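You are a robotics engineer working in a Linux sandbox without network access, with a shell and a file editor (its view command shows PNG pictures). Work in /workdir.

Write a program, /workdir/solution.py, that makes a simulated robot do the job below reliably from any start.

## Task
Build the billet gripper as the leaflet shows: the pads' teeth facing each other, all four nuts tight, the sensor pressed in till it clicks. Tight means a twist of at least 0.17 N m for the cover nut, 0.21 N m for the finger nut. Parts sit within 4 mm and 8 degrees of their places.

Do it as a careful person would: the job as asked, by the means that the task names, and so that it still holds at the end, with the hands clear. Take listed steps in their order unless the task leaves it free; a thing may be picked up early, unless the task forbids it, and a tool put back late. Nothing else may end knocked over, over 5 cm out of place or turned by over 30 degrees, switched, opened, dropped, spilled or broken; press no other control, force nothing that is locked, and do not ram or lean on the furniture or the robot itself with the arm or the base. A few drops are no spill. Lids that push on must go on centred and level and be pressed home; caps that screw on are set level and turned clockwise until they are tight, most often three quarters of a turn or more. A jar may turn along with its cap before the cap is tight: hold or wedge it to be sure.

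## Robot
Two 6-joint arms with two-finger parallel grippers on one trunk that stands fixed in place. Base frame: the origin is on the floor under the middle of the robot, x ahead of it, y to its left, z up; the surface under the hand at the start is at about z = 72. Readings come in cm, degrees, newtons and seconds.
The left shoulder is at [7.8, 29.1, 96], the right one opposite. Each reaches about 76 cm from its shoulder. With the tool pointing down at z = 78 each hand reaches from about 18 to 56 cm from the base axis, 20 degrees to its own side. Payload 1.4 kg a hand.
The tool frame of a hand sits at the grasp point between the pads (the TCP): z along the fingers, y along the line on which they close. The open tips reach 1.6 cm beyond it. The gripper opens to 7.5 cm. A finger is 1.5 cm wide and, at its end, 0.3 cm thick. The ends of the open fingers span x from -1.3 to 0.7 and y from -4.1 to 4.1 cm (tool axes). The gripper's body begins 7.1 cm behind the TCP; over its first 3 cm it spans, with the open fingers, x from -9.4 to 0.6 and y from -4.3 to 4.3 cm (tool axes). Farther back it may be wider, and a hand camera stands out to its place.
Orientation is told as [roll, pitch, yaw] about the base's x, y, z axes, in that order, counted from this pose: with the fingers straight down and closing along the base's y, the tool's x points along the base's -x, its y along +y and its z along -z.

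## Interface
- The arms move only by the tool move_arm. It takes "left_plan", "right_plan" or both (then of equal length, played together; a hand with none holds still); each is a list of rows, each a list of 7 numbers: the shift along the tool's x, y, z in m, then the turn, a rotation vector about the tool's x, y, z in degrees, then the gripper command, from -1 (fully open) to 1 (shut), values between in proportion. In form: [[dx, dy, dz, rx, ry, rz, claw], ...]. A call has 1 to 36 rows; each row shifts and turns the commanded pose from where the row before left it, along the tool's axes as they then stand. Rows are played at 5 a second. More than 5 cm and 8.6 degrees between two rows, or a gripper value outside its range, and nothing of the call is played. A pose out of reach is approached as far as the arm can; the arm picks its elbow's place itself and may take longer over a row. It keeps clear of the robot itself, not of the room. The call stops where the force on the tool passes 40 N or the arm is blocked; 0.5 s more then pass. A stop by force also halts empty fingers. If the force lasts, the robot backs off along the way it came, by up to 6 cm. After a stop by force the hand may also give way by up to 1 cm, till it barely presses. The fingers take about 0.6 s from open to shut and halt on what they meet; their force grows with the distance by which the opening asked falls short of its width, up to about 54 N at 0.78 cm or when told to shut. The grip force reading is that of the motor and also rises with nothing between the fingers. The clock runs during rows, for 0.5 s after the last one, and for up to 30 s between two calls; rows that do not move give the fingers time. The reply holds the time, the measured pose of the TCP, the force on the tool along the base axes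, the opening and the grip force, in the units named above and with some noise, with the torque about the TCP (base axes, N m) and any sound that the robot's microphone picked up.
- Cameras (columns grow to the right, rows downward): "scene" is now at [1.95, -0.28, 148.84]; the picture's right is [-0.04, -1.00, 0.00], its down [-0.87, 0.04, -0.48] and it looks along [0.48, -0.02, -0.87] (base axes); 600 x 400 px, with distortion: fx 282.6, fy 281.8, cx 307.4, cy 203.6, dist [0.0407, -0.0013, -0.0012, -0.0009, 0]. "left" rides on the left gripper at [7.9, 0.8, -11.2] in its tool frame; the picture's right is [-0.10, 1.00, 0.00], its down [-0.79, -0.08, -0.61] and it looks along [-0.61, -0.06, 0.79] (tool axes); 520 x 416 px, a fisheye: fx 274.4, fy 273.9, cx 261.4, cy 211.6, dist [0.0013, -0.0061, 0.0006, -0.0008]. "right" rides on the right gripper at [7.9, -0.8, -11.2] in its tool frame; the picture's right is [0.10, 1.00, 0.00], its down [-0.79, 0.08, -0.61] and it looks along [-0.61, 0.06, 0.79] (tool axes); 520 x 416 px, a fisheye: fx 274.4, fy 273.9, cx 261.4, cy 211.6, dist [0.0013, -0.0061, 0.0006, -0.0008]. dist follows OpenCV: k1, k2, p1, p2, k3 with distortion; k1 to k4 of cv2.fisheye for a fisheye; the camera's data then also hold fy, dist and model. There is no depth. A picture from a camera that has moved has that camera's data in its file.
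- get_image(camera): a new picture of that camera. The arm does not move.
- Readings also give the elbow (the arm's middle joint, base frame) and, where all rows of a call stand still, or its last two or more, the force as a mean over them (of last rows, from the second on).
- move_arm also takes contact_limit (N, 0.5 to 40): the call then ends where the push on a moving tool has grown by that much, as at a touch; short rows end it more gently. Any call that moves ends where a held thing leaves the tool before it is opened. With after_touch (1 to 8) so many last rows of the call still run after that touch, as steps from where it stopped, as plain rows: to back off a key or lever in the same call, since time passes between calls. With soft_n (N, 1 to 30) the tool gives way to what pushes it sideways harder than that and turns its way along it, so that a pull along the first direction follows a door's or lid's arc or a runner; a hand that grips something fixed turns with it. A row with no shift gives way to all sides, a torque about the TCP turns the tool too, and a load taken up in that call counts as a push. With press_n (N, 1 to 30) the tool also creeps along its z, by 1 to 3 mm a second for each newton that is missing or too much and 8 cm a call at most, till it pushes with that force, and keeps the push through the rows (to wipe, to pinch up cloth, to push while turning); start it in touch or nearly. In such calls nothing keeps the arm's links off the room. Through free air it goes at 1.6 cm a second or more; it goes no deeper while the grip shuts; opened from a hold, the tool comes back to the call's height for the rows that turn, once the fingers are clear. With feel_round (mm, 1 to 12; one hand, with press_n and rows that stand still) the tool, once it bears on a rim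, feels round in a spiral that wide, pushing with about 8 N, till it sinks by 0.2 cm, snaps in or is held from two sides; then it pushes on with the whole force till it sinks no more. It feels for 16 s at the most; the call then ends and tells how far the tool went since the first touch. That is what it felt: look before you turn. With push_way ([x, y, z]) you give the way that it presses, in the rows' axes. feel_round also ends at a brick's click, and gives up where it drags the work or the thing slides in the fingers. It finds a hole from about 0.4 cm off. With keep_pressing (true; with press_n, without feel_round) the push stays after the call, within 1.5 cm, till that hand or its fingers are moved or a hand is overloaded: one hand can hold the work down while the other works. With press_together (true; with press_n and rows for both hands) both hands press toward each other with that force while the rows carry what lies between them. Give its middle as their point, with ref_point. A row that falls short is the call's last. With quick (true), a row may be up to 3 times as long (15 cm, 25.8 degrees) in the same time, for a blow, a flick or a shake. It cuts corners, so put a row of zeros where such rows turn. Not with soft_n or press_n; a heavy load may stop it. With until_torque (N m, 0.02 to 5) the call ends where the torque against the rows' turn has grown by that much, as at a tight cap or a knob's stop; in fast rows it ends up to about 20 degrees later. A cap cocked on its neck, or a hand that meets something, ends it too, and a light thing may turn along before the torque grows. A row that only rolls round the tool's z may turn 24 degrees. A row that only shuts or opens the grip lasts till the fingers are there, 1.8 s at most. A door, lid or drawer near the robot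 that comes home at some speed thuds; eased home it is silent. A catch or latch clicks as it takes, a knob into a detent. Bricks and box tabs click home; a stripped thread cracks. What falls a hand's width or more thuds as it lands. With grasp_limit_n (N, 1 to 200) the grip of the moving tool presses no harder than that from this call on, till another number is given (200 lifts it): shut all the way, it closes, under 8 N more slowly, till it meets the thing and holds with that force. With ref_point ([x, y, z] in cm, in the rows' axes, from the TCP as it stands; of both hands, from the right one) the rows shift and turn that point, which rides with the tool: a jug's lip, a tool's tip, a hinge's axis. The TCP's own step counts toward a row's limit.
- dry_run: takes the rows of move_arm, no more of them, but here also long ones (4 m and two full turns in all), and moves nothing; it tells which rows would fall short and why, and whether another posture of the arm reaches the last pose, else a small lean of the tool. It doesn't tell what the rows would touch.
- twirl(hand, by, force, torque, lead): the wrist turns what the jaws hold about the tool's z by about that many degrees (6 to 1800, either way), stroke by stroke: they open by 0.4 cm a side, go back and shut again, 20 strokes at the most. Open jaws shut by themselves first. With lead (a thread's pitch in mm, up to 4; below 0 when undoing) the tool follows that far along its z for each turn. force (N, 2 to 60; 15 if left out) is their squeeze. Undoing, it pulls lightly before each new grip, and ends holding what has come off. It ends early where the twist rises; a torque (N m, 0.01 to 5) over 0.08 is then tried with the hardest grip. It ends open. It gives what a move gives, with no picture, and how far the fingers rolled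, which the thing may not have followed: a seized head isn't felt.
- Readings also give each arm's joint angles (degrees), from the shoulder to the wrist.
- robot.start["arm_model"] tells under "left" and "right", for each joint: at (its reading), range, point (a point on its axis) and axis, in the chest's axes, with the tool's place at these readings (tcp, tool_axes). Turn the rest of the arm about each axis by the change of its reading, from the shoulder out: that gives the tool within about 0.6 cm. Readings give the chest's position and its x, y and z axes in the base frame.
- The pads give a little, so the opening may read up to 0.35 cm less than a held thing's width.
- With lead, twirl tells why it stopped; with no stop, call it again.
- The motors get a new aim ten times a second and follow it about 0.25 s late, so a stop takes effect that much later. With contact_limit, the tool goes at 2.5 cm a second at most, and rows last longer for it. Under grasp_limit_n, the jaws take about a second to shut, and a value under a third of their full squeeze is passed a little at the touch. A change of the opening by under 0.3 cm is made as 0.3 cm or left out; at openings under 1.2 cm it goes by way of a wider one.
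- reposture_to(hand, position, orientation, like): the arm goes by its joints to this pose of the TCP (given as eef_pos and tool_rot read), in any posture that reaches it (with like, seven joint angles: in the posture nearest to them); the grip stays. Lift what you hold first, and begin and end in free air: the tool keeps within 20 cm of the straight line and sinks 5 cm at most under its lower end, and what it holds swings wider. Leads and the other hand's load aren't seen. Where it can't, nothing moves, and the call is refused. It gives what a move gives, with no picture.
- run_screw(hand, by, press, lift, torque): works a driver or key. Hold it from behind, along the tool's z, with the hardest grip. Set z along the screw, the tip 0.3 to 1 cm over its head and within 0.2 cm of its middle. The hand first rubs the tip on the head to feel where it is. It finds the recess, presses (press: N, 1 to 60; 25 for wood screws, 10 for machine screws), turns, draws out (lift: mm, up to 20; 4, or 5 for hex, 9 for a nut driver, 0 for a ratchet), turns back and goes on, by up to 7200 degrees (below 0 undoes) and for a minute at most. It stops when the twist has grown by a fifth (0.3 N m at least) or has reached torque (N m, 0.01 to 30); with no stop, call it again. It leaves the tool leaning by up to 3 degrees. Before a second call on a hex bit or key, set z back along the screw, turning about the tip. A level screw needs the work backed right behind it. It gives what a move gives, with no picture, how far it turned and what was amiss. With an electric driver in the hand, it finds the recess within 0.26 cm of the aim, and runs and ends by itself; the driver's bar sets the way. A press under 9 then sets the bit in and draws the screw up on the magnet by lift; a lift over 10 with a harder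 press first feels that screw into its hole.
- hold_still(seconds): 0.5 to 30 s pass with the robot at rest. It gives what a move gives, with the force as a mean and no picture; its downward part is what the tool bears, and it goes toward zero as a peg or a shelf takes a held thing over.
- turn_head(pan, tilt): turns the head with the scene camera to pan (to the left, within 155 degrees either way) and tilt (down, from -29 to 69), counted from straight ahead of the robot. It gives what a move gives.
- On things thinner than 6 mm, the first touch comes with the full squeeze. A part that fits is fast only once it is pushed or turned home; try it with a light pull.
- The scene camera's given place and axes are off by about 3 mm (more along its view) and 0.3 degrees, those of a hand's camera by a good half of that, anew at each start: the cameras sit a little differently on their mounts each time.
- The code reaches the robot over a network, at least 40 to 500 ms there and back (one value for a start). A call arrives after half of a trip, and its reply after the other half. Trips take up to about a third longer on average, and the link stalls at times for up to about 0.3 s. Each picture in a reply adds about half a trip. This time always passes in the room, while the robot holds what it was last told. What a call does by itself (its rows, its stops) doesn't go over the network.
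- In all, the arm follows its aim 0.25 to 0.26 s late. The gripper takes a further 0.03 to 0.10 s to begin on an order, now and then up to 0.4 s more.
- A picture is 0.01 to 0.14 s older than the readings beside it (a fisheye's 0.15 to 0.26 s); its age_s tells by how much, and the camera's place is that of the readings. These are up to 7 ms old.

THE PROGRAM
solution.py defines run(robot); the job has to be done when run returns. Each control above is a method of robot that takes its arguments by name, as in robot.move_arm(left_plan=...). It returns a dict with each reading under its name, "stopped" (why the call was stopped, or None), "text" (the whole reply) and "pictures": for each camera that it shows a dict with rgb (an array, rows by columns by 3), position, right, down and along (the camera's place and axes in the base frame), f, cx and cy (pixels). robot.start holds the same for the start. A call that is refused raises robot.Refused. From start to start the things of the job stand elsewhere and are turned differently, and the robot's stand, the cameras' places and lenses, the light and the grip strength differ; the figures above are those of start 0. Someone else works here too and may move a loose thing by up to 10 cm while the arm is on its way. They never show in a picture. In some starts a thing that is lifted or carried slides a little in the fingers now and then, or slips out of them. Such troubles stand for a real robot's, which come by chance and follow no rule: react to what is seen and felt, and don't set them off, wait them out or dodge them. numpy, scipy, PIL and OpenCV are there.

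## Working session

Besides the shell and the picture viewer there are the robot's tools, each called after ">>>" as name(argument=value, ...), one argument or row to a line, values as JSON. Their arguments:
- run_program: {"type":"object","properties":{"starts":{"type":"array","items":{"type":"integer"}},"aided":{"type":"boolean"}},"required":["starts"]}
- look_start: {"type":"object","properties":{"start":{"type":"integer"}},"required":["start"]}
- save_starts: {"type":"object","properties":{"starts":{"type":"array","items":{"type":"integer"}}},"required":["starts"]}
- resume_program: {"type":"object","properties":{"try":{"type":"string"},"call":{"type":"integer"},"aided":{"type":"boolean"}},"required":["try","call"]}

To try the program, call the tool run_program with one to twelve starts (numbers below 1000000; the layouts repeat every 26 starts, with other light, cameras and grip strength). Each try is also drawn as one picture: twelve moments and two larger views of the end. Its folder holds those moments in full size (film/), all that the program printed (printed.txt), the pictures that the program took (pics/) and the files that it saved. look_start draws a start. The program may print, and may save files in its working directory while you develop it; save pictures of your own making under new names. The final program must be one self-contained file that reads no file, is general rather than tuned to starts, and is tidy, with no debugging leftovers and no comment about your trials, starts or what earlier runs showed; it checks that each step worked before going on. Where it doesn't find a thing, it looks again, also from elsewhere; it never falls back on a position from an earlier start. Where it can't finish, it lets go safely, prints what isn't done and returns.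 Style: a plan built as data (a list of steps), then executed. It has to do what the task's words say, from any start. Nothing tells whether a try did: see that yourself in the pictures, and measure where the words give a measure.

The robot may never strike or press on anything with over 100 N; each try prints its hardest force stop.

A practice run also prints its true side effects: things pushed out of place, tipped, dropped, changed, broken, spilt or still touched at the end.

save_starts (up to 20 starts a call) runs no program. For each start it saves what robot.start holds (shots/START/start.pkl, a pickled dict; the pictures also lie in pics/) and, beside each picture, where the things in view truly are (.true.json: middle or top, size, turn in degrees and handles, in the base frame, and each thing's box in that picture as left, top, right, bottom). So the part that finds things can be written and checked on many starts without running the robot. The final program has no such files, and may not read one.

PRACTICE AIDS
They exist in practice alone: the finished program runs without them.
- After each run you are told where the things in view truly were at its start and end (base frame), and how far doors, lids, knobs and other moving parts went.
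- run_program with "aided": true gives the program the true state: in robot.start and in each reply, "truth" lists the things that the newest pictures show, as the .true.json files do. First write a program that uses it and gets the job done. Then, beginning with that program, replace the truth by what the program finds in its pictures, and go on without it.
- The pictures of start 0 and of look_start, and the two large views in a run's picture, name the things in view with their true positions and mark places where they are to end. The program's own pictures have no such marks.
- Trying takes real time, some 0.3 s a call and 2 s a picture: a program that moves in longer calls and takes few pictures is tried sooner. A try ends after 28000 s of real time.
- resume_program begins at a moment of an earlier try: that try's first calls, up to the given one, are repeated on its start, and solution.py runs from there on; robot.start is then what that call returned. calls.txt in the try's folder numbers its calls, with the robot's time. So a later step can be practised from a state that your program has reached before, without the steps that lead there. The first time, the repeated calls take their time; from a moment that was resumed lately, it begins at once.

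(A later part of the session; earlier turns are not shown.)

```bash
cd /workdir; cat src/5_*.py src/6_*.py
```

```text
# ---------------------------------------------------------------- obstacles and grasps

def hand_points():
    """Points on the hand as x, y, z and the side of the finger that carries them; those near the tips first."""
    tips, rest = [], []
    for a, b in zip(FINGER_OUTLINE, FINGER_OUTLINE[1:]):
        near = min(a[1], b[1]) >= -3
        for x, z, thick in np.linspace(a, b, 2 + int(np.hypot(*(b - a)[:2]) / (0.4 if near else 1.2)))[1:]:
            (tips if near else rest).extend((x, side * y, z, side) for side in (1, -1) for y in (0, thick))
    rest += [(x, y, -6.3, 0) for x in np.linspace(-9.4, 0.7, 7) for y in np.linspace(-5.2, 5.2, 7)]
    rest += [(x, y, -9.5, 0) for x in (-9.4, -4.4, 0.7) for y in (-5.2, 0, 5.2)]
    rest += [(x, y, z, 0) for z in (-12, -15, -18, -21) for x, y, _ in circle(-4.4, 0, 3.6, 0, 8)]
    rest += [(x, y, z, 0) for x, z in ((8.8, -10.5), (7, -11.9), (10.1, -12.3), (8.4, -13.6)) for y in (-1.7, 0, 1.7)]
    rest += [(x, 0, -11.6, 0) for x in (1.5, 3, 4.5, 6)]
    return np.array(tips + rest), len(tips)


HAND, TIP_POINTS = hand_points()
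SHELF = Shape()
SHELF.solid('dark', square(-15, 14.9, -42.8, 42.8, 79), square(-15, 14.9, -42.8, 42.8, 85))


class Obstacles:
    """A height map of what stands on the table."""

    CELL = 0.2

    def __init__(self, things, wall, level):
        self.heights = np.full((EXTENT * CELL / self.CELL).astype(int), level, np.float32)
        solids = [apply(thing.pose, solid.corners) for thing in things for solid in thing.kind.shape.solids]
        for corners in sorted(solids, key=lambda corners: corners[:, 2].max()):
            fill(self.heights, cells(corners, self.CELL), float(corners[:, 2].max()))
        for corners in wall:
            fill(self.heights, cells(corners, self.CELL), float(corners[:, 2].max()))
        self.grown = {}

    def above(self, points, margin):
        """How far each point is over whatever lies within the margin of it."""
        if margin not in self.grown:
            self.grown[margin] = cv2.dilate(self.heights, disc(round(margin / self.CELL)))
        i, j = np.moveaxis(np.clip(np.round(cells(points, self.CELL)).astype(int), 0, np.array(self.heights.shape) - 1), -1, 0)
        return points[..., 2] - self.grown[margin][i, j]

    def clearance(self, tools, openings, margin=0.2, carried=np.zeros((0, 3))):
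        """The least height of the hand, and of what it carries, over the obstacles, for each tool pose."""
        R, p = np.swapaxes(tools[:, :3, :3], 1, 2), tools[:, None, :3, 3]
        points = HAND[:, :3] @ R + p + HAND[:, 3:] * R[:, None, 1] * np.reshape(openings, (-1, 1, 1)) / 2
        least = np.minimum(self.above(points[:, :TIP_POINTS], margin).min(1),
                           self.above(points[:, TIP_POINTS:], margin + 0.6).min(1) - 0.3)
        return np.minimum(least, self.above(carried @ R + p, margin).min(1, initial=99))


# `tool` is the tool's pose in the thing's frame before the jaws shut, `held` the same afterwards.
Grasp = namedtuple('Grasp', 'tool held span grip')
Stop = namedtuple('Stop', 'thing tool opening')
Carry = namedtuple('Carry', 'cost arm grasp source target final')


def tilt_of(tools):
    return np.arctan2(-tools[..., 2, 0], -tools[..., 2, 2]) / RAD


def level(tools):
    """Whether the jaws close along the level, with the fingers leaning no more than the hand's shape allows."""
    return (np.abs(tools[..., 2, 1]) < 0.1) & (tilt_of(tools) > -41) & (tilt_of(tools) < 76)


def grasps(kind, rests=None):
    """All the ways to hold a thing in these rests that keep the fingertips off the table."""
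    rests, options = rests or kind.rests[:1], []
    flips = (0,) if len(kind.spins) > 1 and all(rest[2, 2] > 0.99 for rest in rests) else (0, 180)
    for grip, flip, lean in product(kind.grips, flips, range(-180, 180, 5)):
        centred = pose(grip.point) @ turn('z', grip.across) @ aim((0, 0, 0), flip, lean) @ shift(z=-TIP)
        span, lifts = (grip.width + 2.4 * np.sin(abs(grip.skew) * RAD)) / np.cos(grip.skew * RAD), []
        for rest in rests:
            if not level(rest @ centred):
                continue
            lifts.append(max(0.14 - apply(rest @ centred, HAND[:TIP_POINTS, :3])[:, 2].min(), 0))
            held, pivot = inverse(rest) @ shift(z=lifts[-1]) @ rest @ centred, inverse(rest) @ pose(apply(rest, grip.point))
            fingers = apply(held, HAND[:, :3] + np.outer(HAND[:, 3], (0, grip.width / 2 + 0.1, 0)))
            if lifts[-1] < 0.9 and lifts[-1] not in lifts[:-1] and not kind.shape.holds(fingers).any():
                options.append(Grasp(pivot @ turn('z', grip.skew) @ inverse(pivot) @ held, held, min(span, 5.9), grip))
    return options


def posture_cost(arm, tools, lift, stretch=2.0):
    """How awkward these tool poses are for an arm; infinite where they, or the poses above them, are out of reach."""
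    q = joints(arm.side, shift(z=lift) @ tools)
    left = np.minimum(arm.room_at(tools), arm.room_at(shift(z=lift) @ tools))
    cost = ((tilt_of(tools) - 15) / 35) ** 2 + stretch * ramp(q[..., 2], 70, 25) ** 2 + ((q[..., 4] - 90) / 45) ** 2 \
        + (q[..., 5] / 130) ** 2 + 2 * ramp(left, 10, 2) ** 2
    return np.where(left > 2, cost, np.inf)


def site_costs(kind, sites, arm, options, obstacles, lift, seating=False):
    """For each pose of the thing and each grasp: the cost, the best equivalent pose's turn, and the jaws' opening."""
    spins = np.array([turn('z', spin) for spin in (kind.spins if abs(sites[0][2, 2]) > 0.9 else (0,))])
    tools = np.array(sites)[:, None, None] @ spins @ np.array([grasp.tool for grasp in options])[:, None]
    cost, todo = np.full(tools.shape[:3], np.inf), level(tools)
    cost[todo] = posture_cost(arm, tools[todo], lift, 4.0 if seating else 2.0)
    if len(sites) > 1:
        cost[(cost > 4) | (cost > cost.min(2, keepdims=True))] = np.inf
    spans = np.broadcast_to(np.array([grasp.span for grasp in options])[:, None], cost.shape)
    openings, todo = np.zeros(cost.shape), np.isfinite(cost)
    todo[todo] = obstacles.clearance(shift(z=lift) @ tools[todo], spans[todo] + 1.6) > 0.1
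    cost[~todo] = np.inf
    for slack, margin, extra in ((1.6, 0.6, 0), (1.6, 0.2, 0.4), (0.9, 0.2, 1.2), (0.45, 0, 2.0))[:3 + seating]:
        free = todo.copy()
        free[todo] = obstacles.clearance(tools[todo], spans[todo] + slack, margin) > 0.05
        cost[free] += extra
        openings[free] = spans[free] + slack
        todo &= ~free
    cost[todo] = np.inf
    best = cost.argmin(2)[..., None]
    return (np.take_along_axis(cost, best, 2)[..., 0] + [grasp.grip.cost / 2 for grasp in options],
            spins[best[..., 0]], np.take_along_axis(openings, best, 2)[..., 0])


def plan_carry(thing, seat, rise, relays, arms, obstacles, favourite=None, aside=False):
    """The first carry of the cheapest way to the seat, straight or by setting the thing down in between.
    The relays are the poses in which it could be set down, in one list for each of its rests."""
    kind, source = thing.kind, thing.pose
    options = grasps(kind, kind.way_up(source))
    after = [grasp._replace(tool=grasp.held, span=grasp.grip.width) for grasp in options]
    starts = [site_costs(kind, [source], arm, options, obstacles, 2.5) for arm in arms]
    seated = [grasp._replace(tool=shift(z=grasp.grip.short or 0) @ grasp.tool) for grasp in after]
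    ends = [site_costs(kind, [seat], arm, seated, obstacles, rise + 0.3, True) for arm in arms]
    direct = np.array([2 * end[0][0] for end in ends]) + [np.inf if grasp.grip.short is None else 0 for grasp in options]
    onward, via = direct, np.full(direct.shape, -1)
    if relays:
        stops = [[np.concatenate(parts) for parts in zip(*(site_costs(kind, sites, arm, after, obstacles, 3.0) for sites in relays))]
                 for arm in arms]
        costs, relays = np.array([stop[0] for stop in stops]), sum(relays, [])
        for _ in range(3):
            by_relay = costs + (costs + onward[:, None]).min((0, 2))[:, None] + 3
            via = np.where(by_relay.min(1) < direct, by_relay.argmin(1), -1)
            onward = np.minimum(direct, by_relay.min(1))
        if aside:
            onward, via = by_relay.min(1), by_relay.argmin(1)
    total = np.array([start[0][0] - 0.7 * (arm is favourite) for start, arm in zip(starts, arms)]) + onward \
        + [2 * thing.missed.count(grasp.grip) for grasp in options]
    a, g = np.unravel_index(total.argmin(), total.shape)
    if not np.isfinite(total[a, g]):
        return None

    def stop(table, site, k, grasp):
        T = site @ table[1][k, g]
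        return Stop(T, T @ grasp.tool, table[2][k, g])

    k = via[a, g]
    target = stop(ends[a], seat, 0, after[g]) if k < 0 else stop(stops[a], relays[k], k, after[g])
    return Carry(total[a, g], arms[a], options[g], stop(starts[a], source, 0, options[g]), target, k < 0)


# ---------------------------------------------------------------- looking and getting about

APART = 2.5


class Bench:
    """The work place: what stands where, how to look at it, and how to get a hand there."""

    def __init__(self, robot):
        self.robot, self.knowledge = robot, Knowledge()
        self.arms = [Arm(robot, name, self.knowledge) for name in SIDES]
        self.housing, self.top, self.paper, self.allowed, self.wall, self.last_seen = None, None, None, None, [], {}
        for arm in self.arms:
            picture = self.picture(arm)
            arm.mount = inverse(arm.told) @ picture.told
            self.measure_mount(picture)
            arm.resync()

    def other(self, arm):
        return self.arms[arm is self.arms[0]]

    def loose(self, kind=None):
        return [thing for thing in self.knowledge.things
                if not thing.fitted and thing.holder is None and kind in (None, thing.kind)]

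    def table(self):
        return TABLE if self.housing is None else self.housing.pose[2, 3] - 0.12

    def obstacles(self, *without):
        things = [thing for thing in self.knowledge.things if thing.holder is None and thing not in without]
        return Obstacles(things, self.wall, self.table())

    # -------- pictures

    def picture(self, arm):
        """A new picture from a hand's camera, or from the head's for None."""
        camera = arm.name if arm else 'scene'
        picture = Picture(self.robot.get_image(camera=camera)['pictures'][camera])
        picture.arm = arm
        return picture

    def camera(self, picture):
        return self.knowledge.camera(picture.arm, picture)[0]

    def screen(self, picture, loose=True):
        """Notes what may block the picture's view: the arms and the things known so far."""
        back = inverse(self.camera(picture))
        picture.screens = [(thing, thing.kind.shape, back @ thing.world(), 0.08) for thing in self.knowledge.things
                           if loose or thing.fitted or thing.holder]
        for arm in self.arms:
            picture.screens.append((None, gripper_shape(arm.opening), back @ arm.tool(), 0.15 if picture.arm else 2))
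            if arm is not picture.arm:
                picture.screens.append((None, arm.shape(), back, 0.5))
        picture.screens.append((None, SHELF, back, 0.5))

    def measure(self, picture, thing, least=0.45, trust=True):
        """Fits a thing's edges near where it is expected and learns from that; tells whether it was there."""
        self.screen(picture)
        shape = thing.kind.shape
        expected, H, doubt = self.knowledge.expect(picture.arm, picture, thing)
        points, pixels, _, weights = picture.outline(shape, expected, thing)
        if weights.sum() < (50 if thing is self.housing else 10):
            return None
        motion = picture.motion(expected, points, pixels)
        blur = np.sqrt(np.einsum('nij,jk,nik->n', motion, doubt, motion).mean())
        fits = [picture.fit(shape, expected, doubt, None, thing, (2.5, 1.5, 1, 0.7, 0.7)[2 if blur < 1.2 else 0:])]
        if blur > 2 or fits[0].quality < 0.55:
            start = picture.slide(shape, expected, int(np.clip(3 * blur, 6, 45)), thing)
            fits.append(picture.fit(shape, expected, doubt, start, thing, (4, 2.5, 1.5, 1, 0.7, 0.7)[1 if blur < 6 else 0:]))
        fit = max(fits, key=lambda fit: fit.quality)
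        away = untwist(inverse(expected) @ fit.pose)
        surprise = np.sqrt(away @ np.linalg.solve(doubt, away))
        trace('measure', picture, thing, fit, blur, surprise)
        if trust and picture.arm and fit.quality > 0.55:
            if thing.holder and surprise > 3.5:
                self.knowledge.loosen(thing, spread(0.3, 0.03, 0.3, 0.5, 4, 0.5))
                return self.measure(picture, thing, least, False)
            if surprise > 4.5 and thing in [self.housing] + self.loose():
                self.knowledge.distrust(picture.arm, surprise / 2)
                if thing is not self.housing:
                    self.knowledge.loosen(thing, spread(0.1, 0.1, 0.1, 1, 1, 1))
                return self.measure(picture, thing, least, False)
        if fit.quality < least or surprise > 6:
            return False
        self.knowledge.learn(expected, H, doubt, fit)
        return True

    def measure_mount(self, picture):
        """Learns from the open fingertips how the camera sits on its hand."""
        picture.screens = []
        expected, H, doubt = self.knowledge.expect_fingertips(picture.arm)
        fit = max((picture.fit(FINGERTIPS, expected, doubt, start, None, (4, 2.5, 1.5, 1, 0.7, 0.7))
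                   for start in (None, picture.slide(FINGERTIPS, expected, 10))), key=lambda fit: fit.quality)
        if fit.quality > 0.55:
            self.knowledge.learn(expected, H, doubt, fit)

    def look(self, arm, *things):
        """Takes a picture and measures the housing, where it is near, and these things in it."""
        picture = self.picture(arm)
        if np.linalg.norm(self.camera(picture)[:3, 3] - self.housing.centre()) < 38:
            self.measure(picture, self.housing)
        return picture, [self.measure(picture, thing) for thing in things]

    def take_stock(self, picture, centre=None, radius=None):
        """Replaces what is known of the loose things in view by what the picture shows."""
        self.screen(picture, loose=False)
        camera = self.camera(picture)
        view = TopView(picture, camera, self.top, centre, radius)
        inside = np.ones(EXTENT, bool) if centre is None else np.linalg.norm((places() - centre)[..., :2], axis=2) < radius - 3
        known = self.loose()
        fitted = [thing.kind for thing in self.knowledge.things if thing.fitted]
        kinds = [kind for kind in PARTS + (BLOCK,) if fitted.count(kind) < kind.count]
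        for find in view.find(kinds, self.allowed & inside, self.last_seen):
            where = apply(find.pose, find.kind.middle)
            if self.paper[tuple(np.clip(cells(where).astype(int), 0, EXTENT - 1))]:
                continue
            clear = picture.shows(apply(inverse(camera) @ find.pose, find.kind.shape.points)).mean()
            twins = [thing for thing in known if thing.kind is find.kind
                     and np.linalg.norm(thing.centre() - where) < 2 + find.kind.size.max() / 4]
            if twins:
                known.remove(twins[0])
                if clear < 0.6 or (twins[0].verified and not picture.arm and np.linalg.norm(twins[0].centre() - where) < 1):
                    continue
            elif find.score < 0.45 or len(self.knowledge.things) >= 24:
                continue
            thing = twins[0] if twins else self.knowledge.add(find.kind, find.pose)
            self.put(thing, find.pose)
            thing.score = find.score
            thing.verified = bool(picture.arm) and np.linalg.norm(camera[:3, 3] - where) < 30 and clear > 0.6
        for thing in known:
            where, points = thing.centre(), apply(inverse(camera) @ thing.pose, thing.kind.shape.points)
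            near = centre is None or np.linalg.norm((where - centre)[:2]) < radius - 3 - thing.kind.size.max() / 2
            if near and picture.shows(points).mean() > 0.8 and (picture.arm or thing.kind is not BLOCK):
                self.knowledge.things.remove(thing)
        return view

    def put(self, thing, T, slack=0.6):
        """Notes that a thing rests on the table in the way that is nearest to this pose."""
        rest = thing.kind.rests[thing.kind.attitude(T)]
        axis = 0 if abs(rest[2, 2]) > 0.9 else 2
        heading = (np.arctan2(T[1, axis], T[0, axis]) - np.arctan2(rest[1, axis], rest[0, axis])) / RAD
        laid = shift(z=self.table()) @ turn('z', heading if thing.kind.period(rest) else 0) @ rest
        laid = shift(*(apply(T, thing.kind.middle) - apply(laid, thing.kind.middle))[:2]) @ laid
        self.knowledge.lay(thing, laid, spread(slack, slack, 0.03, 0.1, 0.1, 8 * slack), self.housing)

    # -------- the head's view

    def face(self, point):
        self.robot.turn_head(pan=float(np.arctan2(point[1], point[0]) / RAD),
                             tilt=float(min(np.arctan2(149 - TABLE, np.hypot(*point[:2])) / RAD, 68)))
        self.knowledge.head_moved()

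    def find_housing(self):
        for target in (None, (52, 0), (40, -35), (40, 35), (15, -50), (15, 50)):
            if target:
                self.face(target)
            picture = self.picture(None)
            self.screen(picture)
            finds = TopView(picture, picture.told).find([HOUSING])
            if finds and finds[0].score > 0.5:
                self.housing = self.knowledge.add(HOUSING, finds[0].pose)
                self.housing.fitted = True
                self.knowledge.lay(self.housing, finds[0].pose, spread(1, 1, 0.2, 0.02, 0.02, 2))
                return
        raise Trouble('the housing is nowhere to be seen')

    def map_table(self, picture):
        """Finds the extent of the table top and the leaflet that stands on it."""
        self.screen(picture, loose=False)
        view = TopView(picture, self.camera(picture))
        back, left, _ = np.moveaxis(apply(inverse(self.housing.pose), places()), -1, 0)
        paper = ((view.colours['white'] > 0.5) & (back > 7) & (back < 60) & (np.abs(left) < 38)).astype(np.uint8)
        outlines, _ = cv2.findContours(cv2.morphologyEx(paper, cv2.MORPH_CLOSE, disc(3)), cv2.RETR_EXTERNAL, cv2.CHAIN_APPROX_SIMPLE)
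        cv2.drawContours(paper, outlines, -1, 1, -1)
        paper &= cv2.dilate(cv2.morphologyEx(paper, cv2.MORPH_OPEN, disc(15)), disc(8))
        if paper.any():
            spots = cv2.convexHull(np.argwhere(paper))[:, 0]
            fill(paper, spots, 1)
            foot = np.c_[CORNER + spots * CELL, np.full(len(spots), TABLE + 2)]
            self.wall = [foot + k * (0.8 * self.housing.pose[:3, 0] + 2 * UP) for k in range(14)]
        near = (np.abs(back) < 36) & (np.abs(left) < 56)
        bare = cv2.morphologyEx((view.colours['table'] > 0.5).astype(np.uint8), cv2.MORPH_OPEN, disc(6))
        top = np.zeros_like(bare)
        fill(top, np.argwhere((bare > 0) & near & (paper == 0)), 1)
        self.paper = paper > 0
        self.top = (top > 0) & (paper == 0) & (view.seen > 0)
        self.allowed = near & (cv2.erode(paper, disc(10)) == 0) & ((cv2.dilate(top, disc(10)) > 0) | (view.seen == 0))

    def survey(self):
        """With the arms out of the way, sees from the head where everything is; gives the places in plain view."""
        self.park(*self.arms)
        if self.housing is None:
            self.find_housing()
            self.face(apply(self.housing.pose, (-5, 0, 0)))
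        picture = self.picture(None)
        self.measure(picture, self.housing, 0.3)
        if self.top is None:
            self.map_table(picture)
        return self.take_stock(picture).seen > 0

    # -------- moving

    def raised(self, arm, T, height, nearer=0.0):
        """The pose lifted to a height, and moved towards or from the shoulder as far as the reach demands."""
        inward = shoulder(arm.side)[:2] - T[:2, 3]
        options = np.array([shift(*((nearer + back) * inward / np.linalg.norm(inward)), max(height - T[2, 3], 0)) @ T
                            for back in sorted(np.arange(-12, 20, 0.5), key=abs)])
        return next(iter(options[arm.room_at(options) > 1.5]), T)

    def apart(self, arm, q):
        """The least room between the two arms, with this one at q."""
        a, b = arm.balls(q), self.other(arm).balls()
        return (np.linalg.norm(a[:, None, :3] - b[:, :3], axis=2) - a[:, None, 3] - b[:, 3]).min()

    def route(self, arm, goal):
        """The corners of a free way in joint angles, no higher than the obstacles demand, and its room from the other arm."""
        obstacles, start = self.obstacles(), arm.tool()
        carried = np.zeros((0, 3)) if arm.load is None else apply(arm.load.pose, arm.load.kind.shape.points[::3])
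        top, home = max(start[2, 3], goal[2, 3]), aim(shoulder(arm.side) + (28, 0, 4), 0, 10)
        ways = [(top + rise, nearer, []) for rise in (0, 2, 4, 7, 10, 14, 18, 23) for nearer in (0, 4)[:1 + (rise > 3)]]
        routes = ([self.raised(arm, start, height, nearer), *via, self.raised(arm, goal, height, nearer)]
                  for height, nearer, via in ways + [(92, 0, [home]), (100, 0, [home]), (96, 6, [home])])
        distance, angle = gap(start, goal)
        margin, height = (0.4, 0.3) if distance < 2.5 and angle < 12 else (1.2, 1.0)
        best, apart = None, min(self.apart(arm, arm.true_joints()), APART + 1)
        for route in routes:
            corners = [arm.true_joints()] + [joints(arm.side, T) for T in route + [goal]]
            if not np.isfinite(corners).all():
                continue
            legs = [np.linspace(a, b, 2 + int(np.abs(b - a).max() / 1.5)) for a, b in zip(corners, corners[1:])]
            tools = [forward(arm.side, leg) for leg in legs]
            middle, free = np.vstack(tools[1:-1]), arm.room_at(np.vstack(tools))
            lowest = (middle[:, 2] @ np.c_[np.vstack([HULL, carried]), np.ones(len(HULL) + len(carried))].T).min()
            ends = [obstacles.clearance(leg, arm.opening, 0.2, carried) for leg in (tools[0], tools[-1][::-1])]
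            nearest = min(self.apart(arm, q) for q in np.vstack(legs)[::3]) if self.other(arm).out() else np.inf
            faults = [height - obstacles.clearance(middle, arm.opening, margin, carried).min(),
                      (TABLE + 7.5 - lowest) / 12 * (distance > 10),
                      (min(free[0], free[-1], 1.5) - free.min() - 0.5) / 2,
                      *(min(heights[0], 0.3) - heights.min() - 0.2 for heights in ends),
                      0.2 - obstacles.clearance(middle, arm.opening, 0.2, carried).min()]
            fault = max(0.7 * np.tanh(max(faults[0], apart - nearest - 0.3) / 2), *faults[1:])
            trace('route', faults)
            if best is None or fault < best[0]:
                best = fault, corners, nearest
            if fault <= 0:
                break
        if best is None or best[0] > 0.8:
            raise Trouble('no free way for the %s hand' % arm.name)
        return best[1:]

    def travel(self, arm, goal, wait=2, beside=False):
        """Takes the tool to a pose in free air, with the other arm out of the way unless it is to work beside it."""
        if not beside:
            self.park(self.other(arm))
        corners, _ = self.route(arm, goal)
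        readings = [q - arm.error(q) for before, q in zip(corners, corners[1:]) if np.abs(q - before).max() > 0.05]
        why = arm.follow(*readings, pace=1.0 if arm.load is None else 0.6, wait=wait)
        if why:
            raise Trouble('the %s hand was stopped on its way: %s' % (arm.name, why))
        if np.abs(arm.command - arm.q - arm.trail(arm.q, 0)).max() > 4:
            arm.resync()
            if gap(arm.tool(), goal)[0] > 3:
                arm.bar(goal)
                raise Trouble('the %s hand falls short of its goal' % arm.name)

    def park(self, *arms):
        """Takes arms to their rests, the one with the freer way first."""
        arms = [arm for arm in arms if arm.out()]
        if len(arms) > 1:
            arms.sort(key=lambda arm: -self.route(arm, arm.rest)[1])
        for arm in arms:
            self.travel(arm, arm.rest, wait=0, beside=True)
            arm.resync()

    def viewpoints(self, arm, point, distance, margin=3.0):
        """Tool poses from which the hand's camera sees a point from this far, with the cost of each."""
        ahead = (7.9 - 0.37 * distance, 0, 0.93 * distance - 11.2)
        tools = np.array([aim(point, heading, tilt) @ shift(*ahead @ -np.eye(3))
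                          for heading in range(-180, 180, 10) for tilt in range(-30, 51, 10)])
        costs = posture_cost(arm, tools, 0)
        costs[self.obstacles().clearance(tools, WIDEST, margin) < margin] = np.inf
        return tools[np.isfinite(costs)], costs[np.isfinite(costs)]

    def calibrate(self, arm):
        """Looks at the housing from several sides, which teaches the filter the arm's errors."""
        point = apply(self.housing.pose, (0, 0, 4))
        tools, costs = (np.concatenate(parts) for parts in zip(*(self.viewpoints(arm, point, d, 4.0) for d in (22, 28, 34))))
        angles, chosen = joints(arm.side, tools), []
        for _ in range(min(7, len(tools))):
            novelty = np.min([np.linalg.norm((angles - angles[k]) * [1, 1, 1, 1, 1, 0.6], axis=1) for k in chosen] or [0 * costs], 0)
            distance = np.linalg.norm(tools[:, :3, 3] - point, axis=1)
            chosen.append(int(np.argmax(novelty - 6 * costs - 1.5 * distance)))
        seen = 0
        while chosen:
            k = chosen.pop(int(np.argmin([np.abs(angles[k] - arm.q).max() for k in chosen])) if seen else 0)
            self.travel(arm, tools[k])
            picture = self.picture(arm)
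            if seen < 3:
                self.measure_mount(picture)
            seen += bool(self.measure(picture, self.housing))
        if len(tools) and seen < 3:
            raise Trouble('the %s hand\'s camera does not find the housing' % arm.name)
```

```bash
cd /workdir; cat src/7_*.py
```

```text
# ---------------------------------------------------------------- handling the parts

SPOTS = np.mgrid[-0.7:0.71:0.035, -0.7:0.71:0.035].reshape(2, -1).T
SUPPORT_PLAY = spread(0.15, 0.06, 0, 0, 0, 0.7)


def place_in_housing(step):
    """Where the leaflet shows a step's part."""
    supports = [other for other in STEPS if other.name == step.support]
    return place_in_housing(supports[0]) @ step.seat if supports else step.seat


class Aim:
    """A held part and the seat that it is meant for."""

    def __init__(self, arm, support, seat, planned):
        self.arm, self.thing, self.support, self.viewers, self.marks = arm, arm.load, support, [arm], []
        self.rim, self.drift, self.chances = -np.inf, np.zeros(3), None
        self.relative = min((seat @ turn('z', spin) for spin in self.thing.kind.spins),
                            key=lambda relative: gap(support.pose @ relative, planned)[1])

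    def seat(self):
        return self.support.pose @ self.relative

    def tool(self, height, x=0.0, y=0.0):
        """The tool pose that holds the part so far over and beside its seat."""
        return shift(x, y, height) @ self.seat() @ inverse(self.thing.pose)

    def nose(self):
        return apply(self.thing.pose, self.thing.kind.nose)

    def off(self):
        """How far the part's nose is from its seat, and the part's turn from there in degrees."""
        return -self.arm.miss(self.tool(0), self.nose()) / [1, 1, 1, RAD, RAD, RAD]

    def arc(self, level):
        """If the shoulder alone lowers the part to a level: its turn, the part's x, y and heading there,
        and how these follow the wrist's three joints."""
        J = jacobian(self.arm.side, self.arm.true_joints(), apply(self.arm.tool(), self.nose()))
        J[3:] /= RAD
        off, slope = self.off(), J[:, 1] / J[2, 1]
        return ((level - off[2]) / J[2, 1], (off + slope * (level - off[2]))[[0, 1, 5]],
                (J - np.outer(slope, J[2]))[[0, 1, 5], 3:])

    def steer(self, level, spot):
        """Turns the wrist until the shoulder's arc would take the part to this spot of the level."""
        arm = self.arm
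        within = np.array([0.05, 0.05, 99 if self.thing.kind.spins == ROUND else 5 / self.thing.kind.size.max()])
        for k in range(5):
            _, landing, J = self.arc(level)
            miss, J = (np.r_[spot, 0] - self.drift - landing) / within, J / within[:, None]
            if np.linalg.norm(miss) < 1 + 0.2 * k:
                return
            used = [0, 1, 2] if abs(miss[2]) > 0.7 else [0, 1]
            change = np.zeros(6)
            change[3:][used] = np.linalg.lstsq(J[:, used], miss, rcond=None)[0]
            change[3:] *= np.linalg.norm(J * change[3:], axis=0) > 0.6
            arm.nudge(change)

    def swing(self, level, pace=0.4):
        """Takes the part to a level with the shoulder, the wrist resting in the middle of its friction."""
        arm, change = self.arm, np.zeros(6)
        change[1] = self.arc(level)[0]
        taut = np.where([0, 1, 0, 1, 1, 1], arm.q + arm.trail(arm.q, np.sign(change)), arm.command)
        rows = 1 + int(abs(change[1]) / pace)
        arm.play(*(taut + change * k / rows for k in range(rows + 1)))

    def poise(self, level):
        """Holds the part square, a little over a level, with the joints relaxed, and weighs where its seat may be."""
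        self.arm.settle(self.tool(level + 0.6), self.nose(), (0.25, 0.3, 0.8), tries=2)
        self.arm.play(self.arm.q + self.arm.trail(self.arm.q, 0))
        knowledge, nose = self.arm.knowledge, pose(apply(self.seat(), self.thing.kind.nose))
        J = (adjoint(inverse(nose)) @ (knowledge.frame(self.thing)[1] - knowledge.frame(self.support)[1]))[:2]
        doubt = J @ knowledge.doubt @ J.T + 0.08 ** 2 * np.eye(2)
        trace('poise', np.sqrt(np.diag(doubt)))
        self.rim, self.chances = -np.inf, (1 + (SPOTS @ np.linalg.inv(doubt) * SPOTS).sum(1) / 5) ** -3

    def tap(self, level, spot=None):
        """Lifts the part clear of all that it has touched, lowers it on a spot or the likeliest one, and tells where it stops."""
        clear = max(level, self.rim)
        for _ in range(3):
            if self.off()[2] < clear + 0.25:
                self.swing(clear + 0.6, 1)
        spot = SPOTS[self.chances.argmax()] if spot is None else spot
        self.steer(level, spot)
        meant = self.arc(level)[1]
        self.swing(level - 0.8)
        stop = self.off()[:3]
        trace('tap', spot, meant, self.arc(level)[1], self.off())
        self.drift += 0.4 * (np.clip(self.arc(level)[1] - meant, -0.5, 0.5) - self.drift)
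        self.chances *= 1 - 0.9 * np.exp(-((SPOTS - stop[:2]) ** 2).sum(1) / 0.12 ** 2)
        self.rim = max(self.rim, stop[2])
        return stop


class Fitter(Bench):
    """Fetches the parts and fits them."""

    def __init__(self, robot):
        super().__init__(robot)
        self.built = {}

    def seat(self, step):
        return self.built[step.support].pose @ step.seat

    # -------- choosing

    def free_spots(self, thing, rests, berth=0.0, count=10):
        """For each rest: poses on the bare table, clear of everything else, in which a thing could be set down."""
        kind = thing.kind
        taken = np.zeros(EXTENT, np.uint8)
        for other in self.knowledge.things:
            if other is not thing and other.holder is None:
                fill(taken, cells(apply(other.pose, other.kind.shape.corners())), 1)
        fill(taken, cells(apply(self.housing.pose, square(-9.5 - berth, 5.5 + berth, -12 - berth, 12 + berth, 0))), 1)
        width = cv2.distanceTransform((self.top & (taken == 0)).astype(np.uint8), cv2.DIST_L2, 5) * CELL
        points, clear = places()[::4, ::4].reshape(-1, 3), width[::4, ::4].ravel()
        size = np.ptp(apply(rests[-1], kind.shape.corners()), axis=0)[:2]
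        reach = np.array([np.linalg.norm((points - shoulder(arm.side))[:, :2], axis=1) for arm in self.arms])
        merit = np.minimum(clear - np.hypot(*size) / 2, 4) - 0.15 * np.abs(reach.min(0) - 38) \
            - 0.3 * np.maximum(reach.max(0) - 54, 0) * (reach.max(0) < 66)
        merit[(clear < size.min() / 2 + 2) | (points[:, 0] < 22)] = -np.inf
        spots = []
        while len(spots) < count / len(rests) ** 0.5 and np.isfinite(merit.max()):
            spots.append(points[merit.argmax()])
            merit[np.linalg.norm(points - spots[-1], axis=1) < 8] = -np.inf

        def fits(T):
            return width[tuple(np.clip(cells(apply(T, kind.shape.points[::4])), 0, EXTENT - 1).astype(int).T)].min() > 1.3

        sites = [[shift(*spot[:2], self.table()) @ turn('z', heading) @ rest
                  for spot in spots for heading in range(0, kind.period(rest), 10 if size.max() > 15 else 20) or [0]] for rest in rests]
        return list(filter(None, (list(filter(fits, poses)) for poses in sites)))

    def plan(self, thing, step, favourite=None):
        obstacles = self.obstacles(thing)
        carry = plan_carry(thing, self.seat(step), step.rise, [], self.arms, obstacles, favourite)
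        if carry is None or carry.cost > 7:
            carry = plan_carry(thing, self.seat(step), step.rise,
                               self.free_spots(thing, thing.kind.way_up(thing.pose)), self.arms, obstacles, favourite)
        return carry

    def spares(self, kind):
        """The likeliest loose things of a kind, no more of them than are still needed."""
        needed = kind.count - sum(thing.kind is kind for thing in self.built.values())
        return sorted(self.loose(kind), key=lambda thing: -thing.score)[:needed]

    def choose(self, step):
        if not self.spares(step.kind):
            self.search(step.kind)
        carries = [(thing, self.plan(thing, step)) for thing in self.spares(step.kind)]
        carries = [(thing, carry) for thing, carry in carries if carry]
        if not carries:
            self.inspect_any(self.spares(step.kind)[0].centre())
            raise Trouble('no %s is within reach' % step.kind.name)
        return min(carries, key=lambda pair: pair[1].cost)

    def search(self, kind):
        """Looks for a missing thing with the head, then with the hands: first where the head's view is blocked."""
        hidden = self.allowed & ~self.survey()
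        points = places()[::32, ::32][self.allowed[::32, ::32]]
        dark = cv2.GaussianBlur(hidden.astype(np.float32), (0, 0), 20)[::32, ::32][self.allowed[::32, ::32]]
        merit = np.minimum(dark, 0.15) - np.linalg.norm(points - self.housing.centre(), axis=1) / 200
        if kind in self.last_seen:
            merit += 0.5 * ramp(np.linalg.norm((points - self.last_seen[kind])[:, :2], axis=1), 25, 0)
        while not self.spares(kind):
            if not np.isfinite(merit.max()):
                raise Trouble('no %s is to be seen' % kind.name)
            point = points[merit.argmax()]
            merit[np.linalg.norm(points - point, axis=1) < (13 if self.inspect_any(point) else 1)] = -np.inf

    def inspect_any(self, point):
        """Looks at a place with the nearer hand that can; tells whether one could."""
        for arm in sorted(self.arms, key=lambda arm: np.linalg.norm(shoulder(arm.side) - point)):
            try:
                return self.inspect(arm, point, arm.tool())
            except Trouble:
                continue
        return None

    # -------- picking up and setting down

    def inspect(self, arm, point, then):
        """Looks closely, and from well above, at what lies round a point."""
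        tools, costs = (np.concatenate(parts) for parts in zip(*(self.viewpoints(arm, point, d) for d in (21, 26, 32, 39))))
        if not len(tools):
            raise Trouble('the %s hand cannot get a view' % arm.name)
        rays = (tools @ arm.mount)[:, :3, 3] - point
        distance = np.linalg.norm(rays, axis=1)
        detour = np.abs(joints(arm.side, tools) - joints(arm.side, then)).max(1)
        arm.claw = -1.0
        self.travel(arm, tools[np.argmin(0.5 * costs + detour / 30 + distance / 8 + 8 * ramp(rays[:, 2] / distance, 0.8, 0.2))])
        picture, _ = self.look(arm)
        self.take_stock(picture, point, 17)
        return picture

    def reach(self, arm, goal, within):
        """Goes down to a pose from just above it; after a miss once more, allowing for the miss."""
        allowance = np.array([0, 0, 0.15])
        for _ in range(2):
            arm.glide(pose(allowance) @ goal)
            first = arm.miss(goal, (0, 0, TIP))[:3]
            if np.linalg.norm(first) > 1:
                break
            arm.settle(goal, within=within, tries=3)
            if np.abs(arm.miss(goal, (0, 0, TIP))[:3]).max() < within[1] + 0.22:
                return
            trace('reach again', first, arm.miss(goal, (0, 0, TIP))[:3])
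            allowance += 0.7 * first
            arm.glide(shift(z=1.8) @ goal, wait=1)
        arm.resync()
        arm.bar(goal)
        raise Trouble('the %s hand does not get down to its place' % arm.name)

    def pick(self, thing, carry):
        """Takes hold of a thing and lifts it; tells whether it was still where it had been seen."""
        arm, grasp = carry.arm, carry.grasp
        relative = inverse(thing.pose) @ carry.source.tool
        arm.open_to(max(carry.source.opening, 4.5) if self.obstacles().clearance(
            (shift(z=2.5) @ carry.source.tool)[None], 4.5) > 0.5 else carry.source.opening)
        self.travel(arm, shift(z=2.5) @ carry.source.tool)
        if not self.look(arm, thing)[1][0]:
            return False
        if gap(thing.pose @ relative, carry.source.tool)[0] > 1:
            return False
        arm.open_to(carry.source.opening)
        arm.settle(shift(z=2.2) @ thing.pose @ relative, within=(0.12, 0.4, 2.0))
        if not self.look(arm, thing)[1][0]:
            return False
        meant = thing.pose @ relative
        self.reach(arm, meant, (0.08, 0.1, 1.5))
        trace('pick miss', arm.miss(meant, (0, 0, TIP)) * [1, 1, 1, 57, 57, 57])
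        arm.set_jaws(0)
        trace('closed', arm.opening, grasp.grip.width)
        if not -0.45 < arm.opening - grasp.grip.width < 0.25:
            thing.missed.append(grasp.grip)
            arm.set_jaws(carry.source.opening)
            self.withdraw(arm)
            return False
        swung = 1 + abs(grasp.grip.skew) / 4
        self.knowledge.hold(thing, arm, meant, grasp.held, spread(0.07 * swung, 0.02, 0.07 * swung, 0.5, 0.7 * swung, 0.5))
        arm.load, arm.width = thing, arm.opening
        self.withdraw(arm, 2.5)
        self.check_load(arm)
        return True

    def withdraw(self, arm, height=3.0):
        tool = arm.tool()
        why = arm.glide(self.raised(arm, tool, tool[2, 3] + height), wait=2)
        if why:
            raise Trouble('the %s hand was stopped: %s' % (arm.name, why))

    def check_load(self, arm, *others, viewer=None):
        """Measures the held thing, allowing for more slip if it is not where it was; tells whether it was seen."""
        thing = arm.load
        if arm.opening < arm.width - 0.3:
            raise Trouble('the %s has slipped out of the hand' % thing.kind.name)
        picture, _ = self.look(viewer or arm, *others)
        for slip in (0, 0.1, 0.4):
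            self.knowledge.loosen(thing, spread(slip, 0, slip, 0, 25 * slip, 0))
            seen = self.measure(picture, thing)
            if seen is not False:
                return bool(seen)
        return False

    def let_go(self, arm, opening):
        arm.load = None
        arm.resync()
        arm.set_jaws(opening)

    def set_down(self, arm, target):
        thing = arm.load
        self.travel(arm, shift(z=3) @ target.thing @ inverse(thing.pose))
        self.check_load(arm)
        goal = target.thing @ inverse(thing.pose)
        arm.glide(shift(z=0.5) @ goal)
        arm.glide(shift(z=-0.15) @ goal, pace=0.1)
        where = thing.world()
        self.let_go(arm, target.opening)
        self.put(thing, where, 0.2)
        self.withdraw(arm)

    def take(self, thing, carry, plan):
        """Looks closely at a thing, plans again with what that shows, and picks it up; gives the carry if it worked."""
        self.last_seen[thing.kind] = thing.centre()
        picture = self.inspect(carry.arm, thing.centre(), carry.source.tool)
        carry = thing in self.loose() and self.measure(picture, thing) and plan(carry.arm)
        trace('carry', thing.kind.name, *((carry.arm.name, carry.cost, 'final' if carry.final else 'relay', carry.grasp.grip, tilt_of(carry.source.tool), tilt_of(carry.target.tool)) if carry else ['none']))
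        return carry if carry and self.pick(thing, carry) else None

    def fetch(self, step):
        """Gets a part into a hand that can take it to its seat."""
        for _ in range(12):
            thing, carry = self.choose(step)
            carry = self.take(thing, carry, lambda arm: self.plan(thing, step, arm))
            if carry and carry.final:
                return carry
            if carry:
                self.set_down(carry.arm, carry.target)
        raise Trouble('the %s could not be picked up' % step.kind.name)

    def clear_for(self, steps):
        """Moves aside the parts that the growing assembly would put out of reach."""
        for k, step in enumerate(steps):
            coming = [Thing(early.kind, self.housing.pose @ place_in_housing(early), None) for early in steps[:k]]
            for thing in self.spares(step.kind):
                if np.linalg.norm(thing.centre() - self.housing.centre()) > 22 + thing.kind.size.max() / 2:
                    continue
                later = Obstacles([self.housing] + coming, self.wall, TABLE)
                if min(site_costs(thing.kind, [thing.pose], arm, grasps(thing.kind), later, 2.5)[0].min() for arm in self.arms) < 3:
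                    continue

                def plan(favourite=None):
                    return plan_carry(thing, self.housing.pose @ place_in_housing(step), step.rise,
                                      self.free_spots(thing, thing.kind.rests[:1], 4), self.arms, self.obstacles(thing), favourite, aside=True)

                carry = k and plan()
                carry = carry and self.take(thing, carry, plan)
                if carry:
                    self.set_down(carry.arm, carry.target)

    def put_back(self, arm):
        """Sets whatever a hand holds down on a free spot."""
        thing, held, options = arm.load, inverse(arm.load.pose), []
        grasp = Grasp(held, held, arm.width, Grip(None, 0, arm.width))
        for spots in self.free_spots(thing, thing.kind.rests, count=25):
            raised = [shift(z=0.4) @ spot for spot in spots]
            costs, spins, openings = site_costs(thing.kind, raised, arm, [grasp], self.obstacles(), 3.0)
            options += [(cost + 2 * thing.kind.attitude(spot) + np.linalg.norm(spot[:3, 3] - thing.centre()) / 30,
                         Stop(spot @ spin, None, opening))
                        for cost, spot, spin, opening in zip(costs[:, 0], spots, spins[:, 0], openings[:, 0]) if np.isfinite(cost)]
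        if not options:
            raise Trouble('there is no place for the %s' % thing.kind.name)
        self.set_down(arm, min(options, key=lambda option: option[0])[1])

    def recover(self):
        """After a mishap: takes the hands clear, empties them and looks at everything anew."""
        for arm in self.arms:
            arm.resync()
            if arm.load and arm.opening < arm.width - 0.3:
                self.last_seen[arm.load.kind] = arm.tool()[:3, 3]
                self.knowledge.things.remove(arm.load)
                arm.load = None
            if not arm.load and arm.claw > 0.9:
                arm.set_jaws(arm.opening + 1.0)
            if self.obstacles().clearance(arm.tool()[None], arm.opening, 1.2)[0] < 4:
                self.withdraw(arm, 4)
            if arm.load:
                self.put_back(arm)
        self.survey()

    # -------- fitting

    def call_witness(self, arm, point):
        """Brings the other hand's camera to see the held part from another side; lists that arm if it can."""
        other, thing = self.other(arm), arm.load
        tools, costs = (np.concatenate(parts) for parts in zip(*(self.viewpoints(other, point, d) for d in (20, 24, 29, 35, 42))))
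        rays = point - (tools @ other.mount)[:, :3, 3]
        distance = np.linalg.norm(rays, axis=1)
        own = (point - (arm.tool() @ arm.mount)[:3, 3])[:2]
        across = np.abs(rays[:, 0] * own[1] - rays[:, 1] * own[0]) / np.linalg.norm(own) / distance
        merit = 6 * np.minimum(across, 0.75) - distance / 6 - 0.4 * costs
        hand, points = gripper_shape(arm.opening), apply(thing.pose, thing.kind.shape.points[::3])
        options = []
        for k in np.argsort(-merit)[:250]:
            if len(options) < 25 and self.apart(other, joints(other.side, tools[k])) > APART + 1:
                eye = apply(inverse(arm.tool()), (tools[k] @ other.mount)[:3, 3])
                options.append((merit[k] - 4 * hand.hides(points, eye, 0.1).mean(), k))
        for _, k in sorted(options, reverse=True)[:6]:
            if self.route(other, tools[k])[1] > APART:
                self.travel(other, tools[k], beside=True)
                return [other]
        return []

    def watch(self, aim_at):
        """Measures the held part and its support with both hands' cameras; tells whether one of them saw the part."""
        seen = [self.check_load(aim_at.arm, *aim_at.marks, viewer=viewer) for viewer in aim_at.viewers]
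        trace('watch', seen, aim_at.off())
        return any(seen)

    def line_up(self, step, arm, planned):
        """Holds the part over its seat and measures both, from two sides where the other hand can help."""
        thing, support = arm.load, self.built[step.support]
        aim_at = Aim(arm, support, step.seat, planned)
        if support is not self.housing:
            riders = [self.built[step.clamps]] if step.clamps else []
            self.knowledge.loosen(support, SUPPORT_PLAY, *riders)
            aim_at.marks = [support, *riders]
        self.travel(arm, aim_at.tool(step.rise + 1.4))
        trace('hover', aim_at.off())
        self.watch(aim_at)
        aim_at.viewers += self.call_witness(arm, apply(thing.world(), thing.kind.nose))
        self.watch(aim_at)
        arm.glide(aim_at.tool(step.rise + 0.7), wait=2)
        if not self.watch(aim_at):
            raise Trouble('the %s is not seen in the hand' % thing.kind.name)
        return aim_at

    def insert(self, step, aim_at, short):
        """Taps the part on the rim till it sinks, and works it down to this height over its seat; tells whether it got there."""
        arm, level = aim_at.arm, step.rise
        for taps in (14, 8, 8):
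            aim_at.poise(level)
            if not any(aim_at.tap(level)[2] < level - 0.3 for _ in range(taps)):
                break
            while aim_at.off()[2] > short + 0.15:
                before = aim_at.off()[2]
                arm.glide(aim_at.tool(max(before - 1.5, short - 0.4)), pace=0.12)
                trace('down', aim_at.off())
                if aim_at.off()[2] > before - 1:
                    break
            for force in ((0, 0, -4), (-1.5, 0, -5), (1.5, 0, -5)):
                if aim_at.off()[2] > short + 0.25:
                    arm.push(self.housing.pose[:3, :3] @ force, aim_at.nose())
                    trace('pushed', aim_at.off())
            if abs(aim_at.off()[2] - short) > 0.25:
                self.knowledge.loosen(arm.load, spread(0.2, 0, 0.2, 0, 2, 0))
                self.watch(aim_at)
            level = aim_at.off()[2]
            if level < short + 0.25:
                if np.linalg.norm(aim_at.off()[:2]) > 0.2:
                    arm.play(arm.q + arm.trail(arm.q, 0))
                    arm.settle(aim_at.tool(level), aim_at.nose(), (0.12, 0.3, 2), tries=3)
                    trace('centred', aim_at.off())
                return True
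        return False

    def settle_in(self, thing, height=0.0, lean=0.2, play=1.0):
        """Notes that a fitted part is so far over its seat, and how far it may lean and have turned."""
        self.knowledge.lay(thing, shift(z=height) @ self.seat(thing.step),
                           spread(0.06, 0.06, 0.06 + lean / 30, lean, lean, play), self.built[thing.step.support])

    def leave(self, step, carry, height=0.0):
        arm, thing = carry.arm, carry.arm.load
        self.let_go(arm, carry.target.opening)
        thing.fitted, thing.step, self.built[step.name] = True, step, thing
        self.settle_in(thing, height, thing.kind.lean)
        self.withdraw(arm, step.rise + 0.3)
        if not self.confirm(arm, thing):
            self.last_seen[thing.kind] = thing.centre()
            self.knowledge.things.remove(self.built.pop(step.name))
            raise Trouble('the %s is not in its place' % step.name)

    def reclaim(self, step, height):
        """Whether the step's part is on its seat: fitted before, or lost over it and seen to have landed there."""
        point = apply(self.seat(step), step.kind.nose)
        if step.name not in self.built and np.linalg.norm(self.last_seen.get(step.kind, np.inf) - point) < 6:
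            picture = self.inspect_any(point)
            thing = self.knowledge.add(step.kind, self.seat(step))
            thing.fitted, thing.step = True, step
            self.settle_in(thing, height, max(thing.kind.lean, 1))
            if picture and self.confirm(picture.arm, thing):
                self.built[step.name] = thing
            else:
                self.knowledge.things.remove(thing)
        return step.name in self.built

    def confirm(self, arm, thing):
        """Whether a fitted part is seen where it should be, from here or from two other sides."""
        point, eyes = apply(thing.pose, thing.kind.nose), []
        while not self.look(arm, thing)[1][0]:
            if len(eyes) == 2:
                return False
            eyes.append((arm.tool() @ arm.mount)[:3, 3])
            tools, costs = (np.concatenate(parts) for parts in zip(*(self.viewpoints(arm, point, d) for d in (19, 23, 28))))
            places = (tools @ arm.mount)[:, :3, 3]
            novelty = np.minimum(np.linalg.norm(places[:, None] - eyes, axis=2).min(1), 12)
            arm.claw = -1.0
            self.travel(arm, tools[np.argmax(novelty - costs - np.linalg.norm(places - point, axis=1) / 2 + places[:, 2] / 4)])
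        return True
```

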